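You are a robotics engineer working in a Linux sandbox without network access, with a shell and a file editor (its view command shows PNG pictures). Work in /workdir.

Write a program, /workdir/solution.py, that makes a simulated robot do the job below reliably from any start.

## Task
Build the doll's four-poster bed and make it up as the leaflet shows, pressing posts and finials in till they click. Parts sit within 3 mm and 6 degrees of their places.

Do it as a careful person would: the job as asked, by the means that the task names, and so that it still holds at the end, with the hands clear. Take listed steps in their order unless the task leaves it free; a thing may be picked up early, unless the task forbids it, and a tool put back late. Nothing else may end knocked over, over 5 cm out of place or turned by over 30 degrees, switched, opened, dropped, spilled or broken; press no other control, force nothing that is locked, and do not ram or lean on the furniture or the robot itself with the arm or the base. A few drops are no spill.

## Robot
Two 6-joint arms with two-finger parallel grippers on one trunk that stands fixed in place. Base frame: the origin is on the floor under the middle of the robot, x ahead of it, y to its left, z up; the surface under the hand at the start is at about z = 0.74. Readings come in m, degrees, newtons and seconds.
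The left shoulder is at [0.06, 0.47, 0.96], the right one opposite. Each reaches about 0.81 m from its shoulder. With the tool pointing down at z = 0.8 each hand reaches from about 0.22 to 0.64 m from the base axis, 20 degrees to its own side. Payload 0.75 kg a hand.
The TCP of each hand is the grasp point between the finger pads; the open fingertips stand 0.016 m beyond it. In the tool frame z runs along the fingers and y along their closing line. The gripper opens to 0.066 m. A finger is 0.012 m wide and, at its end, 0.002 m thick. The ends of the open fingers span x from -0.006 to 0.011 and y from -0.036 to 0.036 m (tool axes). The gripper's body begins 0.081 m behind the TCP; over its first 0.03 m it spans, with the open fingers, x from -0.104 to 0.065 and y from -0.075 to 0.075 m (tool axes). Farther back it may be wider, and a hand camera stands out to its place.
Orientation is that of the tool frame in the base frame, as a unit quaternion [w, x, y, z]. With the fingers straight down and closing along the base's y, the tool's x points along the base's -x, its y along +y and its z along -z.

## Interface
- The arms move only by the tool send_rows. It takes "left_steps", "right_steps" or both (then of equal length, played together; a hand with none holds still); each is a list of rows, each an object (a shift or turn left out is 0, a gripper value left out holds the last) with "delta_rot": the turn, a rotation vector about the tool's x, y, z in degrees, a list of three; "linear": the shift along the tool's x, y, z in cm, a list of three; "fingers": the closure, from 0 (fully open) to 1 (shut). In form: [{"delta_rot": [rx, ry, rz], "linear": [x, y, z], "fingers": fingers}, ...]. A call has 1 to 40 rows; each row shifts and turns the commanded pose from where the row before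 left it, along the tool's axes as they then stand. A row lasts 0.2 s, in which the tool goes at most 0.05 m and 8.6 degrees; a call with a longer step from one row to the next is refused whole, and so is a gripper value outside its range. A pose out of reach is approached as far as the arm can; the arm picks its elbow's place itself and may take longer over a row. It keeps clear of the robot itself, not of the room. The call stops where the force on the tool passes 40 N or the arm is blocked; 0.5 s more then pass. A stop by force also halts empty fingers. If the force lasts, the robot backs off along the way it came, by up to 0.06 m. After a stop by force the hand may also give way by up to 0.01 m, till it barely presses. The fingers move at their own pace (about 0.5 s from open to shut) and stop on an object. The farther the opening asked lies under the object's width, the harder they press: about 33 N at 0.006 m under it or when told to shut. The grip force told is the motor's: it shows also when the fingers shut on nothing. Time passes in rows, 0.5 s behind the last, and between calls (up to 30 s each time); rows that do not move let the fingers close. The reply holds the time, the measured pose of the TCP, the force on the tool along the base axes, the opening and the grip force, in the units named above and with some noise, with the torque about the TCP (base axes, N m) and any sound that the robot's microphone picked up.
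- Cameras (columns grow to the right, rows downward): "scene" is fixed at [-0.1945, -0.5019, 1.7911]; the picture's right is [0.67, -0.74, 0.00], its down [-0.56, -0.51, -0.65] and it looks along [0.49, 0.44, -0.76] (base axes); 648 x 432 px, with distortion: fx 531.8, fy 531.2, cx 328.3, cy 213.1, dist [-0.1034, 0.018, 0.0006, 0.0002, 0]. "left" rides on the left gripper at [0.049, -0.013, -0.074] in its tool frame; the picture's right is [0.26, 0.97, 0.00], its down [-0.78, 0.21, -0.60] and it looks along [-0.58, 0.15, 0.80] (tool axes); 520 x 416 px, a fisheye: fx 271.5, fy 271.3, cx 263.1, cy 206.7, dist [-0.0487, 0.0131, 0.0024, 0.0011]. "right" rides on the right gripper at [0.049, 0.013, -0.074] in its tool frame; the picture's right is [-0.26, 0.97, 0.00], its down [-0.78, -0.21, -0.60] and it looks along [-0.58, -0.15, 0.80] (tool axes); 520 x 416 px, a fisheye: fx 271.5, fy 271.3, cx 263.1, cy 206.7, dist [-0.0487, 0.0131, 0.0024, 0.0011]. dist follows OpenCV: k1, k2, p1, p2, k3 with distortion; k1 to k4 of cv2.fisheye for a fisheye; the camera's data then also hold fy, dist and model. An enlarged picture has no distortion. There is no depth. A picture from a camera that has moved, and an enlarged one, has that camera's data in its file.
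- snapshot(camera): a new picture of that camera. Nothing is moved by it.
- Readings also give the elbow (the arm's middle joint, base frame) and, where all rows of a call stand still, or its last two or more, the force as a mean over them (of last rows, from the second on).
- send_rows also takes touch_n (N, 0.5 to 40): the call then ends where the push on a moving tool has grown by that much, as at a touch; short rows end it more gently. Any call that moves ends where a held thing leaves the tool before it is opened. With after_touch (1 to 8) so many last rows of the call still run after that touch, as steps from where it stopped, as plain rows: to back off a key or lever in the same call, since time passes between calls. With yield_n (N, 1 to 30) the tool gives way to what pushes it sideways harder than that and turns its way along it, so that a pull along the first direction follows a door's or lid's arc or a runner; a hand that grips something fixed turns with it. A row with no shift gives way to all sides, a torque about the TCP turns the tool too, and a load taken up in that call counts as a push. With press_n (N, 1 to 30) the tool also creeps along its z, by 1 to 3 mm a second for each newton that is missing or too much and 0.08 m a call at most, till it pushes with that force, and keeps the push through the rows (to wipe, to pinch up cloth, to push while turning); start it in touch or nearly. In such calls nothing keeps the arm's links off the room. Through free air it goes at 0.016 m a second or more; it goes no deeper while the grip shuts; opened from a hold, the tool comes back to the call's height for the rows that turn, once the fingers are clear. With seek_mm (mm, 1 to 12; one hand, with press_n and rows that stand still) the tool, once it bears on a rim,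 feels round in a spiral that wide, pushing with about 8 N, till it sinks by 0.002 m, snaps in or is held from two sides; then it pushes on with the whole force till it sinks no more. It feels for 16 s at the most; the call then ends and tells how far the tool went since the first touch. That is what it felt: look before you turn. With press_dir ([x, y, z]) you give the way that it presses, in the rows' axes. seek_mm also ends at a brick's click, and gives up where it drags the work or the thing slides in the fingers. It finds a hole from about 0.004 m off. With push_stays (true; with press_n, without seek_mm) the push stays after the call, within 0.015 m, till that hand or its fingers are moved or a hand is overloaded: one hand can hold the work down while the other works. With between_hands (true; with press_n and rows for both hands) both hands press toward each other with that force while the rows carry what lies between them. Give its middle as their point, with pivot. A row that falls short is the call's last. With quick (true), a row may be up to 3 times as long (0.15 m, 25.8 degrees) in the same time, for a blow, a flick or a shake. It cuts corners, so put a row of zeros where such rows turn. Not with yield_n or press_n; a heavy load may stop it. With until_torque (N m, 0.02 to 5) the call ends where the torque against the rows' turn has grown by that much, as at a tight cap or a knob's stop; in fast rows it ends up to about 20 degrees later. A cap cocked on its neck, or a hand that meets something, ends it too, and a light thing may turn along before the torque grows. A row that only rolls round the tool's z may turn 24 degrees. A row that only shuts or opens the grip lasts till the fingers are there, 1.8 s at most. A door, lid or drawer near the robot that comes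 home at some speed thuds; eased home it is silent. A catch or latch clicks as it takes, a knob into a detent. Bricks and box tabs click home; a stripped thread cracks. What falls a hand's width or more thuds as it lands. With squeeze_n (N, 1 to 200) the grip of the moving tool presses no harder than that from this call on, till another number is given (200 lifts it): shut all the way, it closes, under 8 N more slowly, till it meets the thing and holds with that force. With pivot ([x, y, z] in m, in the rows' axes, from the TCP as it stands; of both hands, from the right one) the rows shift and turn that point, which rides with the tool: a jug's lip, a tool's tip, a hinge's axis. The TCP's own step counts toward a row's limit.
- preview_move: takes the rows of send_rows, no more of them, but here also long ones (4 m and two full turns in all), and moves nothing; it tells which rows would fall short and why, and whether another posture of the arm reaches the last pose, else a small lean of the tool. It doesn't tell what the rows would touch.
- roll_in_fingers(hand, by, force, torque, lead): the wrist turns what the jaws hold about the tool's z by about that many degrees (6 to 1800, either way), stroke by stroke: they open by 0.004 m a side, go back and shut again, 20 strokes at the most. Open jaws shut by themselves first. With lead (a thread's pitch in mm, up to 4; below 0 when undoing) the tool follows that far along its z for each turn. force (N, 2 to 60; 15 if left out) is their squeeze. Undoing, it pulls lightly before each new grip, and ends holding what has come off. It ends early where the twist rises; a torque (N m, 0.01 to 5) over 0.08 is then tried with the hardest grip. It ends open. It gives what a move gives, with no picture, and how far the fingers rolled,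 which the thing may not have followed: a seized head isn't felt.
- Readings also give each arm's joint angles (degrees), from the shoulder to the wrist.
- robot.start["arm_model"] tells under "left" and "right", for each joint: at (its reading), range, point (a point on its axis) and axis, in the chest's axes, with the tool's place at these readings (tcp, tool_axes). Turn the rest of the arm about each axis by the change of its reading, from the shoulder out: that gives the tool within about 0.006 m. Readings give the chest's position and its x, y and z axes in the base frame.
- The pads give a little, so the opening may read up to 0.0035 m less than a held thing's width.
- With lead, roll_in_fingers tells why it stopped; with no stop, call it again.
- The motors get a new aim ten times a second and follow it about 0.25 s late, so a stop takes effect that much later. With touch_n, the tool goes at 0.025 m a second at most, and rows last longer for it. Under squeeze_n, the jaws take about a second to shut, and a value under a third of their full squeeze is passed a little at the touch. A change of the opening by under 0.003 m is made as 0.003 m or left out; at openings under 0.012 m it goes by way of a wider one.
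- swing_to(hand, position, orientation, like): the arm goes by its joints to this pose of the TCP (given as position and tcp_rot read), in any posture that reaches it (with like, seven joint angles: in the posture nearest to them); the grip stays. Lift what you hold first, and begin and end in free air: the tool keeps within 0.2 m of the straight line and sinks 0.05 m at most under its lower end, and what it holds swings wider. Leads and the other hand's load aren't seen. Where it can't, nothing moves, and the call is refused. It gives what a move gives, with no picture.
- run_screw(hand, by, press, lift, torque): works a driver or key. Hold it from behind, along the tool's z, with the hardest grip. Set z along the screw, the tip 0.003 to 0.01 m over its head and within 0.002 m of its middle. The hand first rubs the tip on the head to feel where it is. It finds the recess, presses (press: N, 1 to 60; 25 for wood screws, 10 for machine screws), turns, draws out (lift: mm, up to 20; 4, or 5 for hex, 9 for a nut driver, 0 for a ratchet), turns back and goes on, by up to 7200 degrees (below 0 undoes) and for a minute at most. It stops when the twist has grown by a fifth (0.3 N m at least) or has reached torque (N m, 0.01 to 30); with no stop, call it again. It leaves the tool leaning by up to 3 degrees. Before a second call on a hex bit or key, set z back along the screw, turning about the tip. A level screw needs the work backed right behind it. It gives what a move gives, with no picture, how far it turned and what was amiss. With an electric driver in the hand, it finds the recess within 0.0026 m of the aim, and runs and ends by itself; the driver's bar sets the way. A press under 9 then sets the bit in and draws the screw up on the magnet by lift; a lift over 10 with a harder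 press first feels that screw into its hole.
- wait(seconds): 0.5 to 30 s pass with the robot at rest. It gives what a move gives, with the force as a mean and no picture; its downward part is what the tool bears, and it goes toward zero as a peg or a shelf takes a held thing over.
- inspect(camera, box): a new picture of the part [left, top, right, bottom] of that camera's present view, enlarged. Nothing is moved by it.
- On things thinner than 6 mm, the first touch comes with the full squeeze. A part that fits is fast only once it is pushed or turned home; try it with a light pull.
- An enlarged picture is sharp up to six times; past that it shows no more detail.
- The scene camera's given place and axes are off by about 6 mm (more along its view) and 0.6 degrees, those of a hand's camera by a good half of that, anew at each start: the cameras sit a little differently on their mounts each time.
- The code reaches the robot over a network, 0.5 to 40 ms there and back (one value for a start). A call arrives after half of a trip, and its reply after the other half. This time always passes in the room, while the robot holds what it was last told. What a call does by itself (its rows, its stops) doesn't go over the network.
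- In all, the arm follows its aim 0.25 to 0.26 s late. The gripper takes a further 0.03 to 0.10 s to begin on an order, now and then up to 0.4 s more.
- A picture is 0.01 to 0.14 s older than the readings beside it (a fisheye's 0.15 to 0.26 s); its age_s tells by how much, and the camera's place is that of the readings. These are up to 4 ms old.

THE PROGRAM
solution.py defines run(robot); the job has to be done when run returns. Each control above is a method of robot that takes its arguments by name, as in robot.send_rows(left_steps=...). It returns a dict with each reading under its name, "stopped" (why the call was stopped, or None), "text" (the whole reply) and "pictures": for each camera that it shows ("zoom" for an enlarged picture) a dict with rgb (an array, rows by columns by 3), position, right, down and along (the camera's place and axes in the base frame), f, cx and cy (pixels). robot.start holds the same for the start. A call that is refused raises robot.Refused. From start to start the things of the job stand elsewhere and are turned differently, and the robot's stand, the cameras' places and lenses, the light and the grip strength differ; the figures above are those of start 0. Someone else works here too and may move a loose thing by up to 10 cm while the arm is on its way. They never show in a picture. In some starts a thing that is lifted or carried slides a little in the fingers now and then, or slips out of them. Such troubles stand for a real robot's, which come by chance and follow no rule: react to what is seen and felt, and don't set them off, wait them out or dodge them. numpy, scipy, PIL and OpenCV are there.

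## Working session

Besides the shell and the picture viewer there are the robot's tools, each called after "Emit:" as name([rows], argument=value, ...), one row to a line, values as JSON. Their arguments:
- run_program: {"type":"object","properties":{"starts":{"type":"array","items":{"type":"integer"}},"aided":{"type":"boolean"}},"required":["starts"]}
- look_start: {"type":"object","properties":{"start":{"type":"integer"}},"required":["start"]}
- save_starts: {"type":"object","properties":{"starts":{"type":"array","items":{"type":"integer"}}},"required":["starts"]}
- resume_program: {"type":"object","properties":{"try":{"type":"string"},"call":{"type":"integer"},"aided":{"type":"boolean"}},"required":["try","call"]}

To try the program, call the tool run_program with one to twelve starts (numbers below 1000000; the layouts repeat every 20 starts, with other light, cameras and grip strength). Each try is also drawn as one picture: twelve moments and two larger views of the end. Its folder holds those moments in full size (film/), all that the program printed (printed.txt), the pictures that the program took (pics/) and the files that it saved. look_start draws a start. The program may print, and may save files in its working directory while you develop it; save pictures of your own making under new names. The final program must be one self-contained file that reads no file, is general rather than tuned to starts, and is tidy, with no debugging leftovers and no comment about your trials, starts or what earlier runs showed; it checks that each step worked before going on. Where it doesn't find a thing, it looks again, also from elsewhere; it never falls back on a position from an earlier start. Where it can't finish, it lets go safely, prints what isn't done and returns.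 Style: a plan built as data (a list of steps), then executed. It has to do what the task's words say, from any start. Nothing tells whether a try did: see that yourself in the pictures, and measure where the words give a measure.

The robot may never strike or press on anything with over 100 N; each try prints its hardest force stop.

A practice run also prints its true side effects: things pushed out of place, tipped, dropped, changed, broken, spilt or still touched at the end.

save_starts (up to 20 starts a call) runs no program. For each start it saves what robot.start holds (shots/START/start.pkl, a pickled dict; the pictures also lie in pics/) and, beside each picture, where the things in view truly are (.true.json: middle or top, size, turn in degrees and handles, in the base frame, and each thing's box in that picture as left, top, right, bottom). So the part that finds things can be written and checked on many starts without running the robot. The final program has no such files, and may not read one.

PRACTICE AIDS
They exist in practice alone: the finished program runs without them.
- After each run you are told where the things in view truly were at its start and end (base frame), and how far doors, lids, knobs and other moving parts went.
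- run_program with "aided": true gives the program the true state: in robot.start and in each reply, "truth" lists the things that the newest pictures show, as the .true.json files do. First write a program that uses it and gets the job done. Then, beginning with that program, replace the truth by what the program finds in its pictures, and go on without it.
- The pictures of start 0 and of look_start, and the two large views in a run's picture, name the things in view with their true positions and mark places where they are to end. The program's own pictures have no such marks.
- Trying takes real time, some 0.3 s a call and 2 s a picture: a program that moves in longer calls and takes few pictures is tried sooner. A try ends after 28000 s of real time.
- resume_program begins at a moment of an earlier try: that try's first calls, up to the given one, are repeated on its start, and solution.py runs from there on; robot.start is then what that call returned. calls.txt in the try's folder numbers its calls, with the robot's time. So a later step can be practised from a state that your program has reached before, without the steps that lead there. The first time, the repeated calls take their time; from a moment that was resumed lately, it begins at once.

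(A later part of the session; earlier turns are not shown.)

View /workdir/pics/a.png

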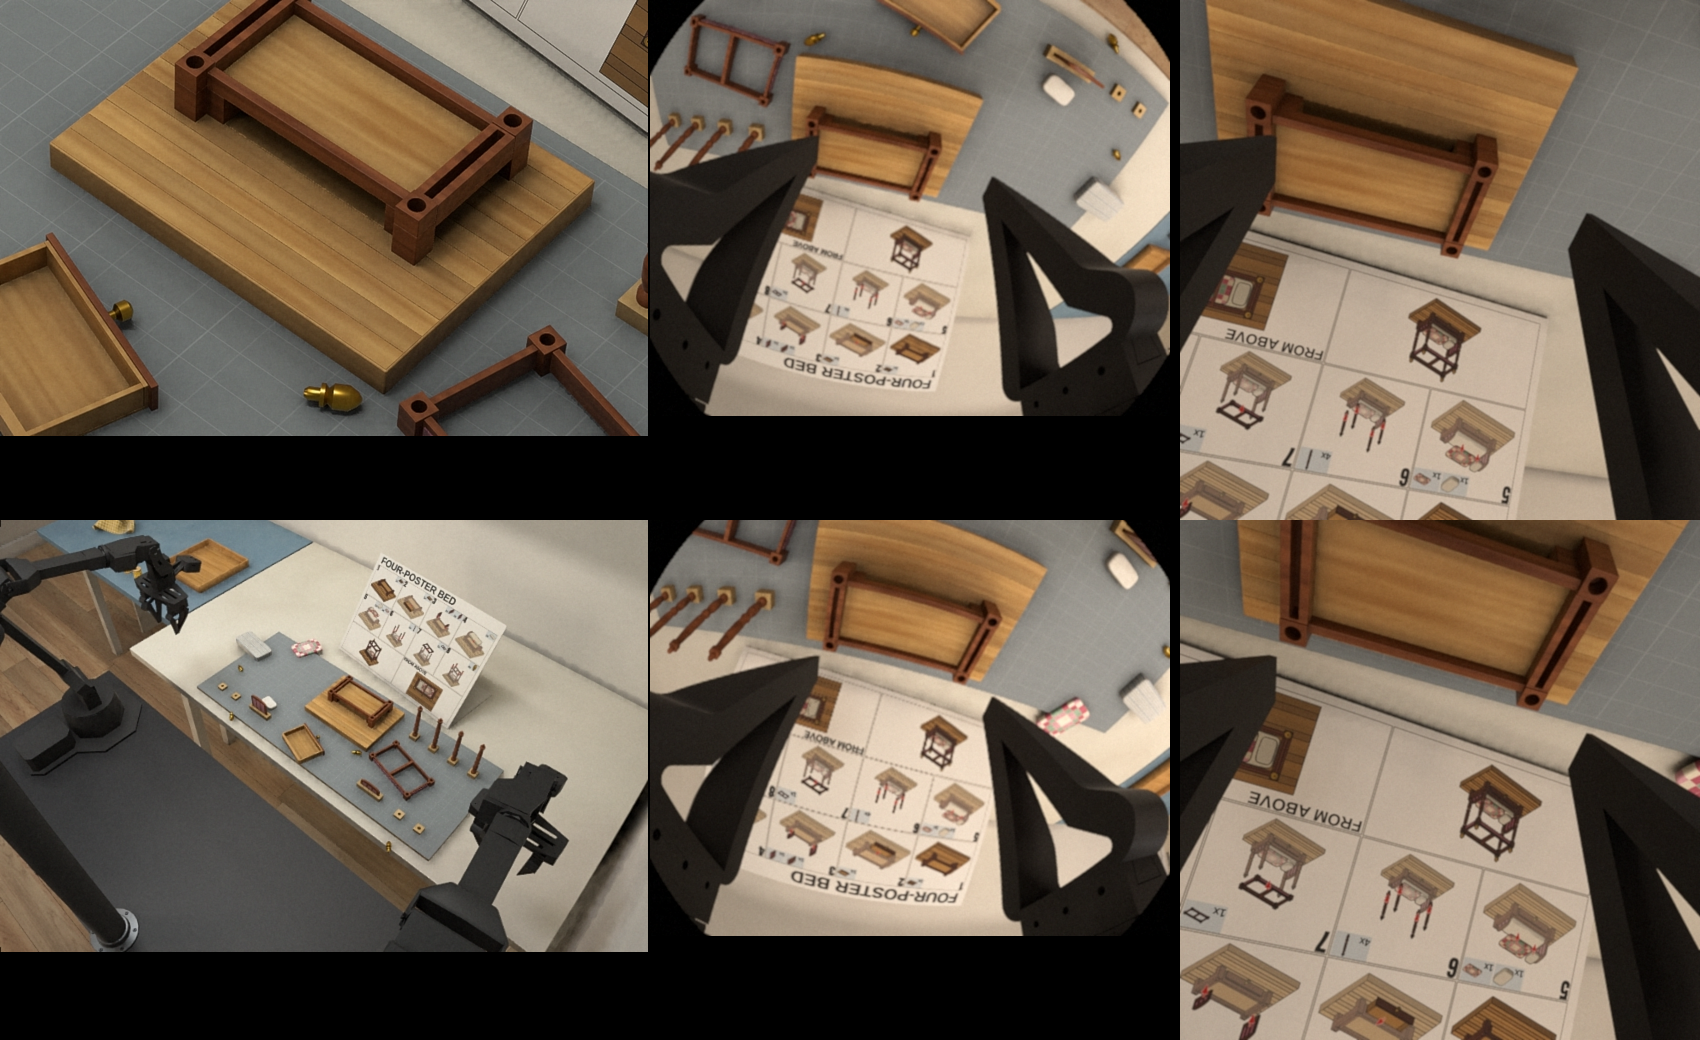

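```bash
cd /workdir; cat > dev/base.py <<'E'
import numpy as np, pickle, time, os
from scipy.spatial.transform import Rotation as Rot
np.set_printoptions(precision=4,suppress=True,linewidth=200)
def quatR(q): return Rot.from_quat([q[1],q[2],q[3],q[0]]).as_matrix()
DOWN=np.diag([-1.,1,-1])
def Rz(d): return Rot.from_euler('z',d,degrees=True).as_matrix()
def Ry(d): return Rot.from_euler('y',d,degrees=True).as_matrix()
def Rx(d): return Rot.from_euler('x',d,degrees=True).as_matrix()
def rows(p0,R0,p1,R1,step=0.04,ang=8):
    rv=Rot.from_matrix(R0.T@R1).as_rotvec(degrees=True)
    n=max(1,int(np.ceil(max(np.linalg.norm(p1-p0)/step,np.linalg.norm(rv)/ang))))
    out=[];R=R0
    for i in range(n):
        out.append(dict(delta_rot=list(map(float,rv/n)),linear=list(map(float,100*R.T@(p1-p0)/n))))
        R=R@Rot.from_rotvec(rv/n,degrees=True).as_matrix()
    return out
class Bot:
    def __init__(s,robot):
        s.robot=robot; s.r=robot.start; s.log=[]
        s.cmd={h:s.pose(h) for h in('left','right')}
    def pose(s,h): return np.array(s.r[h+'_position']),quatR(s.r[h+'_tcp_rot'])
    def go(s,h,p,R,fingers=None,step=0.04,hold=0,**kw):
        p=np.array(p,float); rs=rows(*s.cmd[h],p,R,step)+[{} for _ in range(hold)]
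        if fingers is not None: rs[0]['fingers']=fingers
        s.r=s.robot.send_rows(**{h+'_steps':rs},**kw); s.cmd[h]=(p,R)
        pm,Rm=s.pose(h)
        print(h,p,'err',((pm-p)*1000).round(1),Rot.from_matrix(Rm@R.T).as_rotvec(degrees=True).round(1),s.r[h+'_ft_force'],s.r[h+'_width'],s.r['stopped'],s.r[h+'_joint angles'])
        return s.r
    def pic(s,cam,box=None,tag=''):
        t=time.time()
        r=s.robot.snapshot(camera=cam) if box is None else s.robot.inspect(camera=cam,box=[int(b) for b in box])
        p=dict(list(r['pictures'].values())[0]); p.update(cam=cam,box=box,tag=tag,truth=r.get('truth'),read={k:v for k,v in s.r.items() if k not in('pictures','truth','text')})
        s.log.append(p); print('pic',len(s.log)-1,cam,box,tag,p['rgb'].shape,p['f'],round(time.time()-t,2))
        return p
    def save(s): pickle.dump(s.log,open('log.pkl','wb'))
def project(p,X):
    X=np.atleast_2d(X); C=(X-p['position'])@np.array([p['right'],p['down'],p['along']]).T
    x=C[:,:2]/C[:,2:]
    if p.get('model')=='fisheye':
        r=np.hypot(C[:,0],C[:,1]); th=np.arctan2(r,C[:,2]); k=p['dist']
        x=C[:,:2]*(th*(1+k[0]*th**2+k[1]*th**4+k[2]*th**6+k[3]*th**8)/np.maximum(r,1e-9))[:,None]
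    elif p.get('model')=='radial':
        k=p['dist']; r2=(x**2).sum(1); a,b=x.T
        x=x*(1+k[0]*r2+k[1]*r2**2+k[4]*r2**3)[:,None]+np.c_[2*k[2]*a*b+k[3]*(r2+2*a*a),k[2]*(r2+2*b*b)+2*k[3]*a*b]
    return x*[p['f'],p.get('fy',p['f'])]+[p['cx'],p['cy']]
E
cat dev/base.py - > solution.py <<'E'
def run(robot):
    B=Bot(robot); print(os.getcwd())
    B.go('left',[0.3,0.45,1.0],DOWN); B.go('right',[0.3,-0.45,1.0],DOWN)
    sc=B.pic('scene')
    for t in sc['truth'] if isinstance(sc['truth'],list) else sc['truth']['things']:
        if 'board' in t['name'] and 'grey' in t['name']: continue
        u=project(sc,t['centre'])[0]
        B.pic('scene',[u[0]-50,u[1]-33,u[0]+50,u[1]+33],t['name'])
    B.go('left',[0.45,0.1,0.9],DOWN)
    for i in range(8): B.go('left',[0.45+0.001*(i+1),0.1,0.9],DOWN)
    for i in range(8): B.go('left',[0.458-0.001*(i+1),0.1,0.9],DOWN)
    for i in range(8): B.go('left',[0.45,0.1-0.001*(i+1),0.9],DOWN)
    for i in range(8): B.go('left',[0.45,0.092+0.001*(i+1),0.9],DOWN)
    for i in range(8): B.go('left',[0.45,0.1,0.9-0.001*(i+1)],DOWN)
    for i in range(8): B.go('left',[0.45,0.1,0.892+0.001*(i+1)],DOWN)
    for i in range(3): B.go('left',[0.45,0.1,0.9],DOWN,hold=5)
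    print(B.r['text'])
    B.pic('left'); B.pic('left',[220,100,306,186]); B.pic('left',[200,80,330,210]); B.pic('left',[160,80,420,210])
    B.save()
E
```

```text
(no output)
```

Emit:
run_program(starts=[2], aided=true)

```text
start 2: the program ran to its end; ended at 48 s after 74 calls; force stops 0; side effects: none; picture: runs/004_start2/film.png
truly, at the start (base frame, m): linen trundle middle [0.346, -0.042, 0.758], turned -153.0 degrees; headboard middle [0.34, 0.155, 0.777], turned -90.0 degrees; footboard middle [0.34, -0.215, 0.766], turned -90.0 degrees; striped mattress middle [0.393, 0.203, 0.758], turned 88.0 degrees; patchwork quilt middle [0.519, 0.359, 0.753], turned 87.0 degrees; bed pillow middle [0.393, 0.303, 0.755], turned -171.0 degrees; canopy frame middle [0.44, -0.26, 0.757], turned -90.0 degrees; bed post middle [0.545, -0.195, 0.808], turned -90.0 degrees; bed post middle [0.545, -0.253, 0.808], turned -90.0 degrees; bed post middle [0.545, -0.311, 0.808], turned -90.0 degrees; bed post middle [0.545, -0.369, 0.808], turned -90.0 degrees; brass finial middle [0.275, 0.18, 0.746], turned -173.0 degrees; brass finial middle [0.566, 0.153, 0.755], turned -105.0 degrees; brass finial middle [0.518, -0.261, 0.755], turned 60.0 degrees; brass finial middle [0.357, -0.385, 0.755], turned 127.0 degrees; grey project board middle [0.45, -0.03, 0.751], turned -90.0 degrees
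truly, at the end (base frame, m): linen trundle middle [0.346, -0.042, 0.758], turned -153.0 degrees; headboard middle [0.34, 0.155, 0.777], turned -90.0 degrees; footboard middle [0.34, -0.215, 0.766], turned -90.0 degrees; striped mattress middle [0.393, 0.203, 0.758], turned 88.0 degrees; patchwork quilt middle [0.519, 0.359, 0.753], turned 87.0 degrees; bed pillow middle [0.393, 0.303, 0.755], turned -171.0 degrees; canopy frame middle [0.44, -0.26, 0.757], turned -90.0 degrees; bed post middle [0.545, -0.195, 0.808], turned -90.0 degrees; bed post middle [0.545, -0.253, 0.808], turned -90.0 degrees; bed post middle [0.545, -0.311, 0.808], turned -90.0 degrees; bed post middle [0.545, -0.369, 0.808], turned -90.0 degrees; brass finial middle [0.275, 0.18, 0.746], turned -173.0 degrees; brass finial middle [0.566, 0.153, 0.755], turned -105.0 degrees; brass finial middle [0.518, -0.261, 0.755], turned 60.0 degrees; brass finial middle [0.357, -0.385, 0.755], turned 127.0 degrees; bed frame middle [0.504, -0.03, 0.774], turned -90.0 degrees
8.5, 0.1, 79.9, 43.7]
left [0.45  0.1   0.893] err [-1.3 -2.5 -4.8] [0.2 0.3 0. ] [-0.3, 0.1, -0.2] 0.0661 None [43.7, 42.1, 0.0, 58.5, 0.1, 80.0, 43.7]
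left [0.45  0.1   0.894] err [-1.4 -2.3 -5.7] [0.3 0.5 0. ] [0.3, 0.0, -0.2] 0.0661 None [43.7, 42.1, 0.0, 58.5, 0.1, 80.1, 43.7]
left [0.45  0.1   0.895] err [-1.5 -1.7 -6.7] [0.3 0.5 0. ] [0.6, -1.4, -0.1] 0.0661 None [43.7, 42.0, 0.0, 58.5, 0.1, 80.2, 43.7]
left [0.45  0.1   0.896] err [-1.6 -1.5 -7.5] [0.5 0.6 0. ] [1.4, -1.2, 0.2] 0.0661 None [43.7, 42.0, 0.0, 58.5, 0.1, 80.3, 43.7]
left [0.45  0.1   0.897] err [-2.4 -0.8 -8.3] [0.7 0.7 0. ] [-0.6, 0.7, -1.5] 0.0661 None [43.7, 42.0, 0.0, 58.5, 0.1, 80.5, 43.7]
left [0.45  0.1   0.898] err [-2.6 -0.6 -9.1] [0.7 0.8 0. ] [-0.4, -0.4, -1.8] 0.0661 None [43.7, 42.0, 0.0, 58.5, 0.1, 80.6, 43.7]
left [0.45  0.1   0.899] err [-2.8 -0.3 -9.9] [0.8 0.9 0. ] [-1.6, 0.7, -1.4] 0.0661 None [43.7, 42.0, 0.0, 58.4, 0.1, 80.8, 43.7]
left [0.45 0.1  0.9 ] err [ -3.   -0.1 -10.9] [0.9 0.9 0. ] [-1.3, 0.0, -0.9] 0.0661 None [43.7, 42.0, 0.0, 58.4, 0.1, 80.9, 43.7]
left [0.45 0.1  0.9 ] err [ -2.8  -0.3 -10.2] [0.8 0.9 0. ] [-0.6, 0.6, -0.7] 0.0661 None [43.7, 42.0, 0.0, 58.4, 0.1, 80.9, 43.7]
left [0.45 0.1  0.9 ] err [-2.6 -0.4 -9.7] [0.8 0.8 0.1] [-0.7, 0.4, -1.0] 0.0661 None [43.7, 41.9, 0.0, 58.3, 0.1, 80.9, 43.7]
left [0.45 0.1  0.9 ] err [-2.4 -0.4 -9.3] [0.7 0.8 0.1] [0.1, 0.4, -0.8] 0.0661 None [43.7, 41.9, 0.0, 58.3, 0.1, 80.9, 43.7]
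time: 47.5
left_position: [0.4476, 0.0996, 0.8907]
left_tcp_rot: [-0.007, -0.001, 1.0, 0.006]
left_ft_force: [0.1, 0.4, -0.8]
left_mean force: [-0.23, 0.23, -0.94]
left_torque: [-0.01, 0.0, 0.04]
left_width: 0.0661
left_grip_force: 0.1
left_joint angles: [43.7, 41.9, 0.0, 58.3, 0.1, 80.9, 43.7]
left_elbow: [0.2372, 0.301, 1.143]
right_position: [0.2996, -0.449, 0.9994]
right_tcp_rot: [-0.002, -0.001, 1.0, 0.005]
right_ft_force: [0.8, 0.0, 0.5]
right_mean force: [0.46, 0.17, -0.02]
right_torque: [-0.02, -0.01, -0.03]
right_width: 0.0661
right_grip_force: 0.1
right_joint angles: [4.5, -21.0, 0.0, 123.0, 0.6, 78.3, 4.2]
right_elbow: [0.008, -0.4739, 1.2608]
left joints allow a turn about the tool's z of: [210.0, -130.0]
chest position: [0.0, -0.0, 0.9601]
chest axes: [[1.0, 0.0, 0.0], [0.0, 1.0, 0.0], [0.0, 0.0, 1.0]]
pic 16 left None  (416, 520, 3) 271.5 1.56
pic 17 left [220, 100, 306, 186]  (520, 520, 3) 1502.9 1.1
pic 18 left [200, 80, 330, 210]  (520, 520, 3) 969.0 1.09
pic 19 left [160, 80, 420, 210]  (520, 520, 3) 439.6 1.17
```

```bash
cd /workdir; d=$(ls -d runs/*|tail -1); ls $d; cut -c1-190 $d/printed.txt
```

```text
calls.txt
film
film.png
log.pkl
pics
printed.txt
solution.py
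/workdir/runs/004_start2
left [0.3  0.45 1.  ] err [ 0.2 -1.5 -0.3] [-0.6 -0.1  0.1] [1.9, -0.1, 1.0] 0.0661 None [4.6, -21.2, 0.0, 123.1, 0.7, 78.0, 4.5]
right [ 0.3  -0.45  1.  ] err [2.1 1.3 0.7] [0.5 0.2 0. ] [1.9, -0.1, 0.1] 0.0661 None [4.6, -20.6, 0.0, 122.4, 0.5, 78.5, 4.5]
pic 0 scene None  (432, 648, 3) 470.2 1.39
pic 1 scene [np.float64(295.65620113095304), np.float64(196.17338920441017), np.float64(395.65620113095304), np.float64(262.17338920441017)] linen trundle (436, 648, 3) 3039.4 1.13
pic 2 scene [np.float64(277.34205802870827), np.float64(241.0677287010567), np.float64(377.34205802870827), np.float64(307.0677287010567)] headboard (436, 648, 3) 3031.5 0.92
pic 3 scene [np.float64(311.88001844355426), np.float64(159.58096773850306), np.float64(411.88001844355426), np.float64(225.58096773850306)] footboard (436, 648, 3) 3034.1 0.88
pic 4 scene [np.float64(240.8217204171242), np.float64(261.83772969085703), np.float64(340.8217204171242), np.float64(327.83772969085703)] striped mattress (436, 648, 3) 3018.3 0.93
pic 5 scene [np.float64(130.77058621049028), np.float64(313.9539825242805), np.float64(230.77058621049028), np.float64(379.9539825242805)] patchwork quilt (436, 648, 3) 2887.6 0.83
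pic 6 scene [np.float64(221.86237878268219), np.float64(302.1609649862889), np.float64(321.8623787826822), np.float64(368.1609649862889)] bed pillow (436, 648, 3) 2992.2 0.9
pic 7 scene [np.float64(276.3109801388726), np.float64(151.7890779188795), np.float64(376.3109801388726), np.float64(217.7890779188795)] canopy frame (436, 648, 3) 3036.8 0.85
pic 8 scene [np.float64(228.6025218528613), np.float64(139.48676793830953), np.float64(328.6025218528613), np.float64(205.48676793830953)] bed post (436, 648, 3) 3023.5 0.91
pic 9 scene [np.float64(235.79509677643819), np.float64(130.97428197583935), np.float64(335.7950967764382), np.float64(196.97428197583935)] bed post (436, 648, 3) 3026.2 0.92
pic 10 scene [np.float64(242.41600062923158), np.float64(123.14898083486821), np.float64(342.4160006292316), np.float64(189.1489808348682)] bed post (436, 648, 3) 3023.5 0.88
pic 11 scene [np.float64(248.52903844215268), np.float64(115.93294192844581), np.float64(348.5290384421527), np.float64(181.9329419284458)] bed post (436, 648, 3) 3026.2 1.34
pic 12 scene [np.float64(310.90974387903236), np.float64(268.9850064320386), np.float64(410.90974387903236), np.float64(334.9850064320386)] brass finial (436, 648, 3) 3018.3 1.02
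pic 13 scene [np.float64(161.1346666972335), np.float64(234.05311812576275), np.float64(261.1346666972335), np.float64(300.05311812576275)] brass finial (436, 648, 3) 2966.6 0.84
pic 14 scene [np.float64(247.39079830061576), np.float64(149.5848781306008), np.float64(347.39079830061576), np.float64(215.5848781306008)] brass finial (436, 648, 3) 3034.1 0.87
pic 15 scene [np.float64(315.7543488024037), np.float64(137.28979975831118), np.float64(415.7543488024037), np.float64(203.28979975831118)] brass finial (436, 648, 3) 3028.8 0.98
left [0.45 0.1  0.9 ] err [-2.1  1.3  0.4] [ 0.1  0.2 -0.2] [-3.3, 2.8, -0.2] 0.0661 None [43.5, 40.5, 0.0, 59.0, 0.1, 80.8, 43.3]
left [0.451 0.1   0.9  ] err [-2.   0.1  1.6] [ 0.   0.2 -0.1] [-4.0, 3.3, -1.4] 0.0661 None [43.5, 40.8, 0.0, 58.2, 0.1, 81.1, 43.3]
left [0.452 0.1   0.9  ] err [-2.6 -0.3  0.9] [ 0.   0.2 -0.1] [-3.8, 2.9, -0.5] 0.0661 None [43.5, 40.9, 0.0, 58.1, 0.1, 81.2, 43.3]
left [0.453 0.1   0.9  ] err [-3.  -0.5  1.1] [ 0.1  0.2 -0.1] [-3.8, 3.4, -0.1] 0.0661 None [43.5, 41.2, 0.0, 57.5, 0.1, 81.5, 43.3]
left [0.454 0.1   0.9  ] err [-2.7 -1.5  1.1] [ 0.1  0.2 -0.1] [-2.9, 3.6, 0.0] 0.0661 None [43.5, 41.6, 0.0, 56.9, 0.1, 81.8, 43.3]
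left [0.455 0.1   0.9  ] err [-3.1 -2.1  1.4] [ 0.1  0.2 -0.1] [-4.2, 3.6, -1.3] 0.0661 None [43.5, 41.7, 0.0, 56.6, 0.1, 81.9, 43.3]
left [0.456 0.1   0.9  ] err [-3.5 -1.5  1.3] [0.  0.2 0. ] [-3.4, 2.3, -1.2] 0.0661 None [43.4, 41.7, 0.0, 56.5, 0.1, 81.9, 43.3]
left [0.457 0.1   0.9  ] err [-3.2 -1.9  0.7] [0.  0.2 0. ] [-4.1, 3.0, -0.9] 0.0661 None [43.3, 42.0, 0.0, 56.1, 0.1, 82.1, 43.2]
left [0.458 0.1   0.9  ] err [-3.5 -1.4  1.2] [0.  0.2 0. ] [-3.0, 4.0, 0.1] 0.0661 None [43.2, 42.1, 0.0, 55.9, 0.1, 82.2, 43.1]
left [0.457 0.1   0.9  ] err [-1.7 -1.7  1. ] [0.  0.1 0. ] [0.0, 1.1, 0.6] 0.0661 None [43.2, 42.3, 0.0, 55.6, 0.1, 82.3, 43.1]
left [0.456 0.1   0.9  ] err [-0.4 -1.9  1. ] [0.  0.1 0. ] [0.6, 0.6, 1.5] 0.0661 None [43.2, 42.3, 0.0, 55.6, 0.1, 82.2, 43.1]
left [0.455 0.1   0.9  ] err [ 0.3 -1.7 -0.2] [0.  0.1 0. ] [1.9, -2.8, 0.2] 0.0661 None [43.2, 42.3, 0.0, 55.9, 0.1, 82.0, 43.1]
left [0.454 0.1   0.9  ] err [ 1.2 -1.6 -0.7] [0.  0.1 0. ] [3.1, -2.6, 0.5] 0.0661 None [43.2, 42.3, 0.0, 56.0, 0.1, 81.9, 43.1]
left [0.453 0.1   0.9  ] err [ 1.4 -0.8 -3. ] [0.1 0.2 0. ] [2.3, -3.1, 0.6] 0.0661 None [43.2, 42.3, 0.0, 56.4, 0.1, 81.7, 43.1]
left [0.452 0.1   0.9  ] err [ 1.6 -0.2 -4.9] [0.3 0.3 0. ] [3.2, -3.1, 0.3] 0.0661 None [43.2, 42.3, 0.0, 56.8, 0.1, 81.5, 43.1]
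left [0.451 0.1   0.9  ] err [ 2.   0.4 -6.2] [0.5 0.5 0. ] [4.4, -2.5, -0.1] 0.0661 None [43.2, 42.3, 0.0, 57.0, 0.1, 81.4, 43.1]
left [0.45 0.1  0.9 ] err [ 1.4  1.3 -8.8] [0.6 0.7 0. ] [4.5, -3.8, -0.1] 0.0661 None [43.2, 42.2, 0.0, 57.6, 0.1, 81.2, 43.2]
left [0.45  0.099 0.9  ] err [ 0.9  1.8 -8.7] [0.6 0.7 0. ] [3.3, -2.6, 0.0] 0.0661 None [43.3, 42.2, 0.0, 57.6, 0.1, 81.1, 43.3]
left [0.45  0.098 0.9  ] err [-0.1  2.  -8.6] [0.7 0.8 0. ] [-0.5, 0.9, -1.1] 0.0661 None [43.5, 42.2, 0.0, 57.6, 0.1, 81.2, 43.4]
left [0.45  0.097 0.9  ] err [ 0.1  2.8 -7.2] [0.6 0.8 0. ] [-1.6, 1.5, -1.0] 0.0661 None [43.5, 42.2, 0.0, 57.4, 0.1, 81.5, 43.5]
left [0.45  0.096 0.9  ] err [-0.4  2.1 -5.5] [0.6 0.6 0. ] [-2.4, 2.3, -1.9] 0.0661 None [43.6, 42.2, 0.0, 57.0, 0.1, 81.6, 43.6]
left [0.45  0.095 0.9  ] err [ 0.   2.6 -4.7] [0.6 0.6 0. ] [-2.1, 2.4, -0.9] 0.0661 None [43.7, 42.2, 0.0, 56.9, 0.1, 81.6, 43.6]
left [0.45  0.094 0.9  ] err [-0.2  2.1 -3.4] [0.3 0.3 0.1] [-2.6, 3.0, -1.0] 0.0661 None [43.8, 42.2, 0.0, 56.6, 0.1, 81.8, 43.8]
left [0.45  0.093 0.9  ] err [-0.1  1.7 -0.9] [0.2 0.3 0.1] [-3.2, 2.3, -0.4] 0.0661 None [43.9, 42.2, 0.0, 56.2, 0.1, 82.1, 43.9]
left [0.45  0.092 0.9  ] err [-0.1  2.5 -0.8] [0.2 0.3 0.1] [-3.7, 3.4, -1.0] 0.0661 None [43.9, 42.2, 0.0, 56.1, 0.1, 82.1, 43.9]
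left [0.45  0.093 0.9  ] err [-0.1  1.4 -0.7] [0.2 0.3 0.1] [-2.6, 2.5, -0.8] 0.0661 None [43.9, 42.2, 0.0, 56.1, 0.1, 82.1, 43.9]
left [0.45  0.094 0.9  ] err [ 0.   0.3 -0.6] [0.2 0.2 0.1] [0.1, 1.0, 0.0] 0.0661 None [43.9, 42.2, 0.0, 56.1, 0.1, 82.0, 43.9]
left [0.45  0.095 0.9  ] err [ 0.3 -0.8 -0.8] [0.1 0.1 0.1] [0.7, -1.1, 0.5] 0.0661 None [43.9, 42.2, 0.0, 56.1, 0.1, 81.9, 43.9]
left [0.45  0.096 0.9  ] err [ 0.5 -1.9 -0.8] [0.  0.1 0.1] [1.9, -2.2, 1.8] 0.0661 None [43.9, 42.2, 0.0, 56.1, 0.1, 81.8, 43.9]
left [0.45  0.097 0.9  ] err [ 0.  -2.5 -2. ] [0.1 0.2 0.1] [2.6, -2.9, -0.8] 0.0661 None [43.9, 42.2, 0.0, 56.3, 0.1, 81.7, 43.9]
left [0.45  0.098 0.9  ] err [-0.7 -3.  -3.8] [0.2 0.3 0.1] [3.1, -2.1, 0.7] 0.0661 None [43.9, 42.2, 0.0, 56.7, 0.1, 81.5, 43.9]
left [0.45  0.099 0.9  ] err [-1.2 -2.9 -6.1] [0.5 0.5 0. ] [2.6, -2.7, 0.5] 0.0661 None [43.9, 42.2, 0.0, 57.2, 0.1, 81.3, 43.8]
left [0.45 0.1  0.9 ] err [-1.6 -2.4 -7.8] [0.6 0.7 0. ] [4.4, -4.4, -0.8] 0.0661 None [43.8, 42.2, 0.0, 57.5, 0.1, 81.2, 43.7]
left [0.45  0.1   0.899] err [-1.5 -2.4 -7. ] [0.6 0.6 0. ] [2.8, -4.0, -0.6] 0.0661 None [43.8, 42.1, 0.0, 57.6, 0.1, 81.1, 43.7]
left [0.45  0.1   0.898] err [-1.3 -2.6 -7. ] [0.5 0.5 0. ] [3.5, -3.9, 0.6] 0.0661 None [43.8, 42.1, 0.0, 57.8, 0.1, 80.8, 43.7]
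left [0.45  0.1   0.897] err [-1.3 -2.5 -6.3] [0.5 0.5 0. ] [3.3, -3.6, -0.2] 0.0661 None [43.8, 42.1, 0.0, 57.9, 0.1, 80.7, 43.7]
left [0.45  0.1   0.896] err [-1.1 -2.6 -5.3] [0.3 0.5 0. ] [2.4, -1.5, 0.0] 0.0661 None [43.8, 42.1, 0.0, 57.9, 0.1, 80.6, 43.7]
left [0.45  0.1   0.895] err [-1.1 -2.7 -5.3] [0.3 0.3 0. ] [3.3, -4.3, -0.2] 0.0661 None [43.8, 42.1, 0.0, 58.1, 0.1, 80.4, 43.7]
left [0.45  0.1   0.894] err [-1.  -2.7 -4.8] [0.3 0.3 0. ] [2.6, -2.8, 0.0] 0.0661 None [43.8, 42.1, 0.0, 58.2, 0.1, 80.2, 43.7]
left [0.45  0.1   0.893] err [-0.9 -2.7 -3.8] [0.3 0.3 0. ] [1.5, -0.8, 0.1] 0.0661 None [43.7, 42.1, 0.0, 58.3, 0.1, 80.2, 43.7]
left [0.45  0.1   0.892] err [-1.  -2.8 -3.8] [0.2 0.3 0. ] [2.9, -3.8, 0.9] 0.0661 None [43.7, 42.1, 0.0, 58.5, 0.1, 79.9, 43.7]
left [0.45  0.1   0.893] err [-1.3 -2.5 -4.8] [0.2 0.3 0. ] [-0.3, 0.1, -0.2] 0.0661 None [43.7, 42.1, 0.0, 58.5, 0.1, 80.0, 43.7]
left [0.45  0.1   0.894] err [-1.4 -2.3 -5.7] [0.3 0.5 0. ] [0.3, 0.0, -0.2] 0.0661 None [43.7, 42.1, 0.0, 58.5, 0.1, 80.1, 43.7]
left [0.45  0.1   0.895] err [-1.5 -1.7 -6.7] [0.3 0.5 0. ] [0.6, -1.4, -0.1] 0.0661 None [43.7, 42.0, 0.0, 58.5, 0.1, 80.2, 43.7]
left [0.45  0.1   0.896] err [-1.6 -1.5 -7.5] [0.5 0.6 0. ] [1.4, -1.2, 0.2] 0.0661 None [43.7, 42.0, 0.0, 58.5, 0.1, 80.3, 43.7]
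left [0.45  0.1   0.897] err [-2.4 -0.8 -8.3] [0.7 0.7 0. ] [-0.6, 0.7, -1.5] 0.0661 None [43.7, 42.0, 0.0, 58.5, 0.1, 80.5, 43.7]
left [0.45  0.1   0.898] err [-2.6 -0.6 -9.1] [0.7 0.8 0. ] [-0.4, -0.4, -1.8] 0.0661 None [43.7, 42.0, 0.0, 58.5, 0.1, 80.6, 43.7]
left [0.45  0.1   0.899] err [-2.8 -0.3 -9.9] [0.8 0.9 0. ] [-1.6, 0.7, -1.4] 0.0661 None [43.7, 42.0, 0.0, 58.4, 0.1, 80.8, 43.7]
left [0.45 0.1  0.9 ] err [ -3.   -0.1 -10.9] [0.9 0.9 0. ] [-1.3, 0.0, -0.9] 0.0661 None [43.7, 42.0, 0.0, 58.4, 0.1, 80.9, 43.7]
left [0.45 0.1  0.9 ] err [ -2.8  -0.3 -10.2] [0.8 0.9 0. ] [-0.6, 0.6, -0.7] 0.0661 None [43.7, 42.0, 0.0, 58.4, 0.1, 80.9, 43.7]
left [0.45 0.1  0.9 ] err [-2.6 -0.4 -9.7] [0.8 0.8 0.1] [-0.7, 0.4, -1.0] 0.0661 None [43.7, 41.9, 0.0, 58.3, 0.1, 80.9, 43.7]
left [0.45 0.1  0.9 ] err [-2.4 -0.4 -9.3] [0.7 0.8 0.1] [0.1, 0.4, -0.8] 0.0661 None [43.7, 41.9, 0.0, 58.3, 0.1, 80.9, 43.7]
time: 47.5
left_position: [0.4476, 0.0996, 0.8907]
left_tcp_rot: [-0.007, -0.001, 1.0, 0.006]
left_ft_force: [0.1, 0.4, -0.8]
left_mean force: [-0.23, 0.23, -0.94]
left_torque: [-0.01, 0.0, 0.04]
left_width: 0.0661
left_grip_force: 0.1
left_joint angles: [43.7, 41.9, 0.0, 58.3, 0.1, 80.9, 43.7]
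left_elbow: [0.2372, 0.301, 1.143]
right_position: [0.2996, -0.449, 0.9994]
right_tcp_rot: [-0.002, -0.001, 1.0, 0.005]
right_ft_force: [0.8, 0.0, 0.5]
right_mean force: [0.46, 0.17, -0.02]
right_torque: [-0.02, -0.01, -0.03]
right_width: 0.0661
right_grip_force: 0.1
right_joint angles: [4.5, -21.0, 0.0, 123.0, 0.6, 78.3, 4.2]
right_elbow: [0.008, -0.4739, 1.2608]
left joints allow a turn about the tool's z of: [210.0, -130.0]
chest position: [0.0, -0.0, 0.9601]
chest axes: [[1.0, 0.0, 0.0], [0.0, 1.0, 0.0], [0.0, 0.0, 1.0]]
pic 16 left None  (416, 520, 3) 271.5 1.56
pic 17 left [220, 100, 306, 186]  (520, 520, 3) 1502.9 1.1
pic 18 left [200, 80, 330, 210]  (520, 520, 3) 969.0 1.09
pic 19 left [160, 80, 420, 210]  (520, 520, 3) 439.6 1.17
```

```bash
cd /workdir; cat > dev/mont.py <<'E'
import pickle,sys,numpy as np
from PIL import Image,ImageDraw
def mont(ims,out,cols=3,scale=1.0,labels=None):
    ims=[Image.fromarray(i) if isinstance(i,np.ndarray) else i for i in ims]
    if scale!=1: ims=[i.resize((int(i.width*scale),int(i.height*scale)),Image.LANCZOS) for i in ims]
    w=max(i.width for i in ims);h=max(i.height for i in ims)
    W=Image.new('RGB',(w*min(cols,len(ims)),h*((len(ims)+cols-1)//cols)))
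    for k,i in enumerate(ims):
        W.paste(i,(w*(k%cols),h*(k//cols)))
        if labels: ImageDraw.Draw(W).text((w*(k%cols)+3,h*(k//cols)+3),str(labels[k]),fill=(0,255,0))
    W.save(out)
if __name__=='__main__':
    L=pickle.load(open(sys.argv[1]+'/log.pkl','rb')); idx=eval(sys.argv[2])
    mont([L[i]['rgb'] for i in idx],'/workdir/pics/a.png',int(sys.argv[3]) if len(sys.argv)>3 else 3,float(sys.argv[4]) if len(sys.argv)>4 else 1,[f"{i} {L[i].get('tag','')}" for i in idx])
E
python3 dev/mont.py runs/004_start2 "[1,2,3,4,5,7,8,12,13]"; cp pics/a.png pics/b.png;  python3 dev/mont.py runs/004_start2 "[16,17,18]"
```

```text
(no output)
```

View /workdir/pics/b.png

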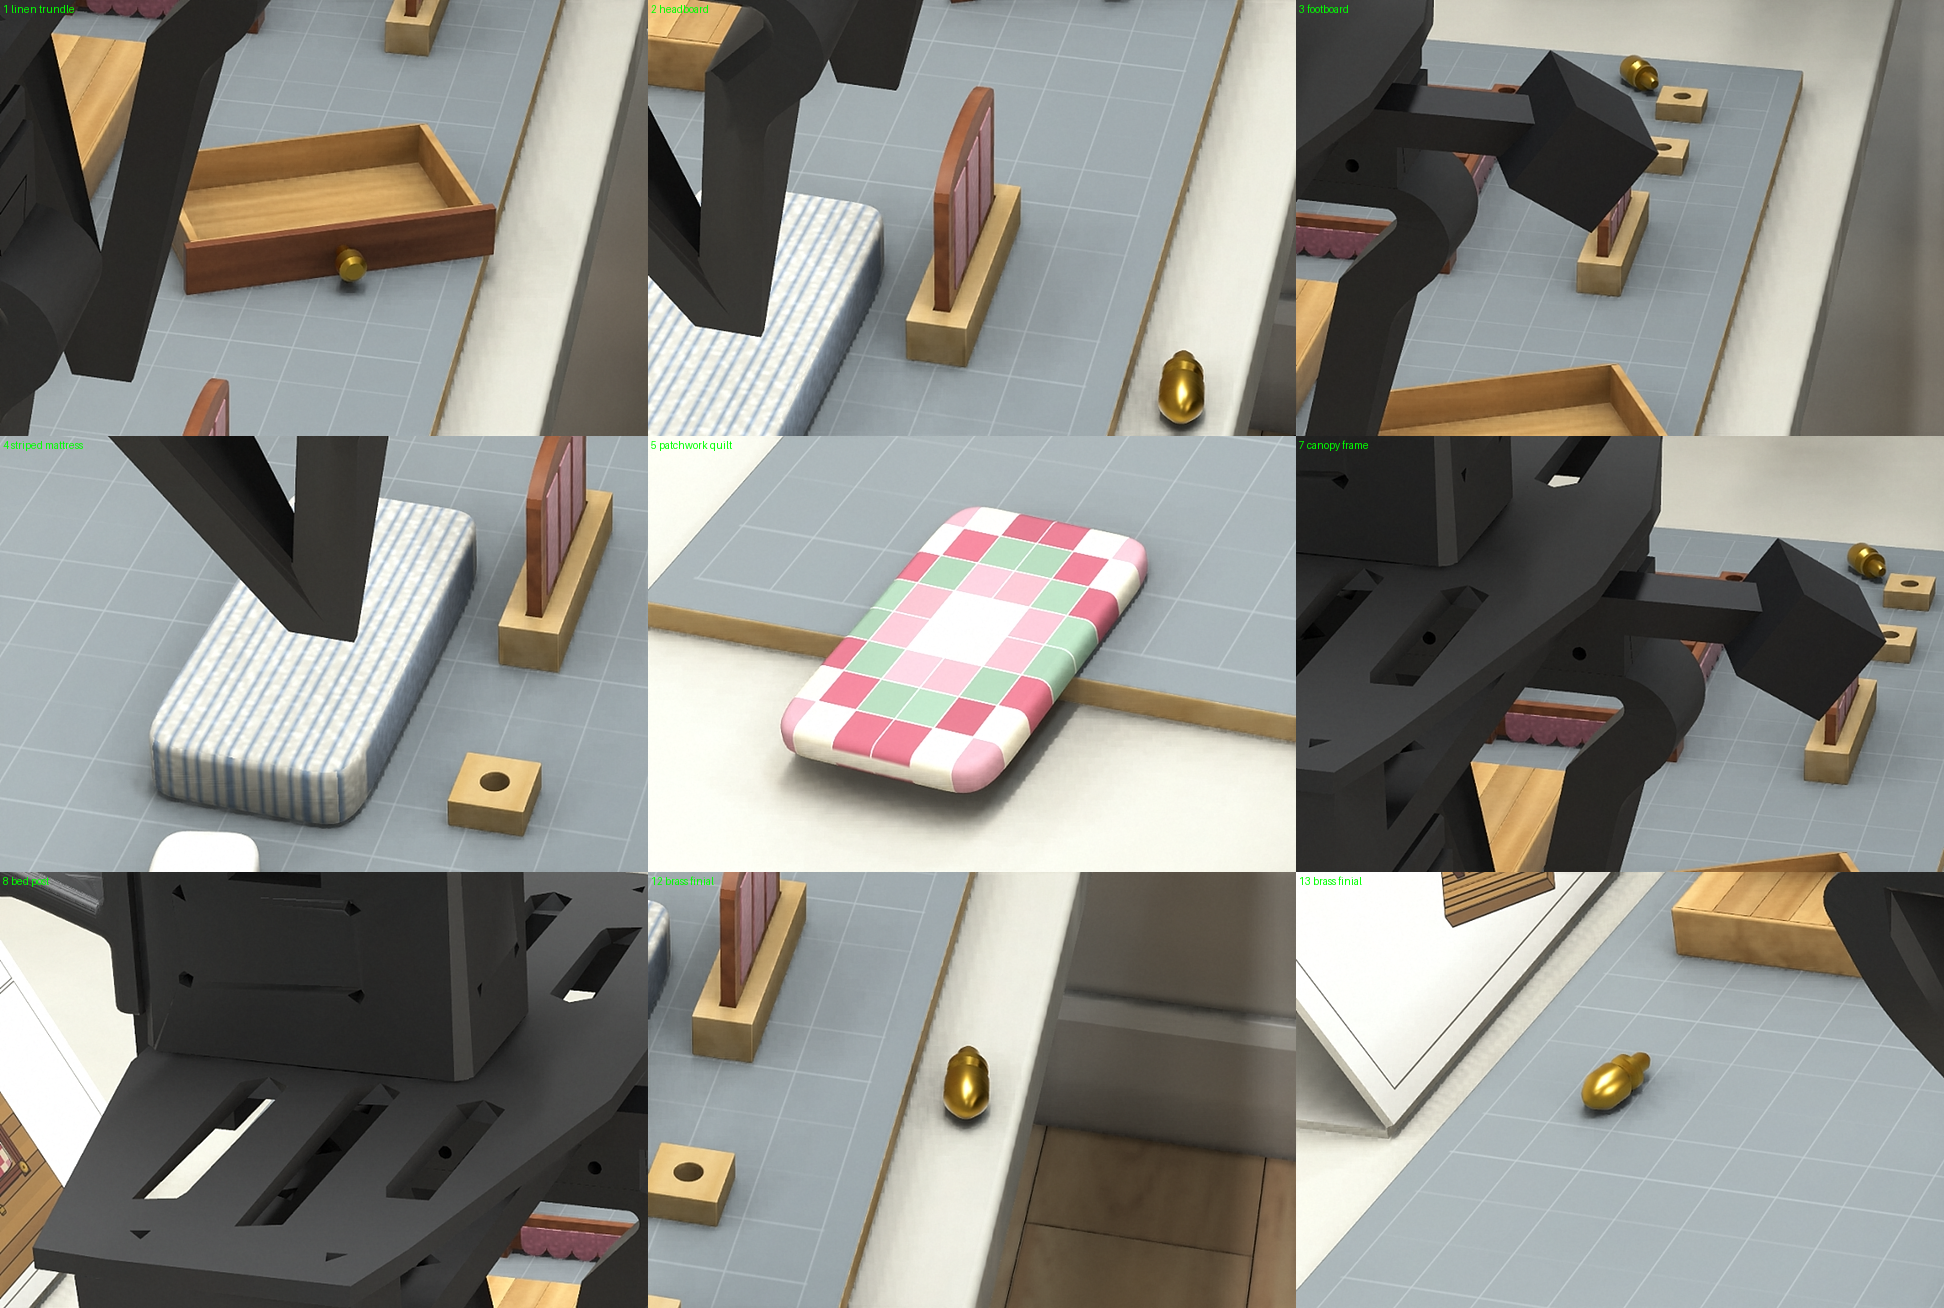

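View /workdir/pics/a.png

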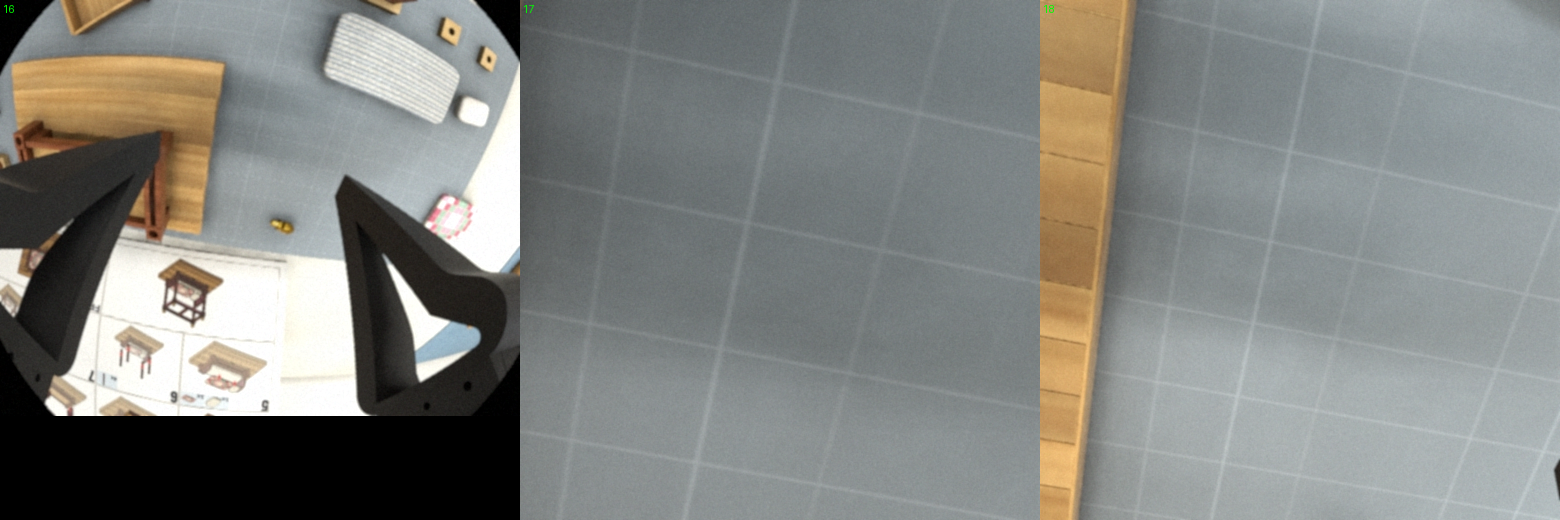

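```bash
cd /workdir; python3 - <<'E'
import re
s=open('dev/base.py').read()
s=s.replace("print('pic',len(s.log)-1,cam,box,tag,p['rgb'].shape,p['f'],round(time.time()-t,2))","")
s=s.replace("def save(s): pickle.dump(s.log,open('log.pkl','wb'))","""def save(s):
        pickle.dump(s.log,open('log.pkl','wb')); pickle.dump({k:v for k,v in s.robot.start.items()},open('start.pkl','wb'))""")
s=s.replace("        print(h,p,'err'","        if s.verbose: print(h,p,'err'").replace("class Bot:\n","class Bot:\n    verbose=True\n")
s+='''
CAMP={'left':np.array([0.049,-0.013,-0.074]),'right':np.array([0.049,0.013,-0.074])}
def lookpose(h,X,R,dist,ray=(-0.35,0,0.93)):
    ray=np.array(ray,float); ray[1]=0.09 if h=='left' else -0.09; ray/=np.linalg.norm(ray)
    return np.array(X)-R@(CAMP[h]+dist*ray)
'''
open('dev/base.py','w').write(s)
E
cat dev/base.py - > solution.py <<'E'
def run(robot):
    B=Bot(robot)
    tr=robot.start['truth']; tr=tr if isinstance(tr,list) else tr['things']
    b=[t for t in tr if 'grey' in t['name']][0]['centre']; O=np.array([b[0],b[1],0.749])
    park={'left':[0.25,0.45,1.05],'right':[0.25,-0.45,1.05]}
    for h in park: B.go(h,park[h],DOWN)
    B.pic('scene')
    rng=np.random.default_rng(1)
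    for h,sg in(('left',1),('right',-1)):
        for i in range(22):
            X=O+[rng.uniform(0.0,0.08),sg*rng.uniform(-0.05,0.12),0.02]
            R=Rz(rng.uniform(-50,50)-sg*30)@Ry(rng.uniform(-35,25))@Rx(rng.uniform(-15,15))@DOWN
            p=lookpose(h,X,R,rng.uniform(0.23,0.33))
            p[2]=max(p[2],0.91)
            B.go(h,p,R,hold=1)
            B.pic(h)
            if i<8: B.pic(h,[130,10,390,270])
        B.go(h,B.cmd[h][0]+[0,0,0.08],DOWN)
        B.go(h,park[h],DOWN)
    B.save()
E
```

```text
(no output)
```

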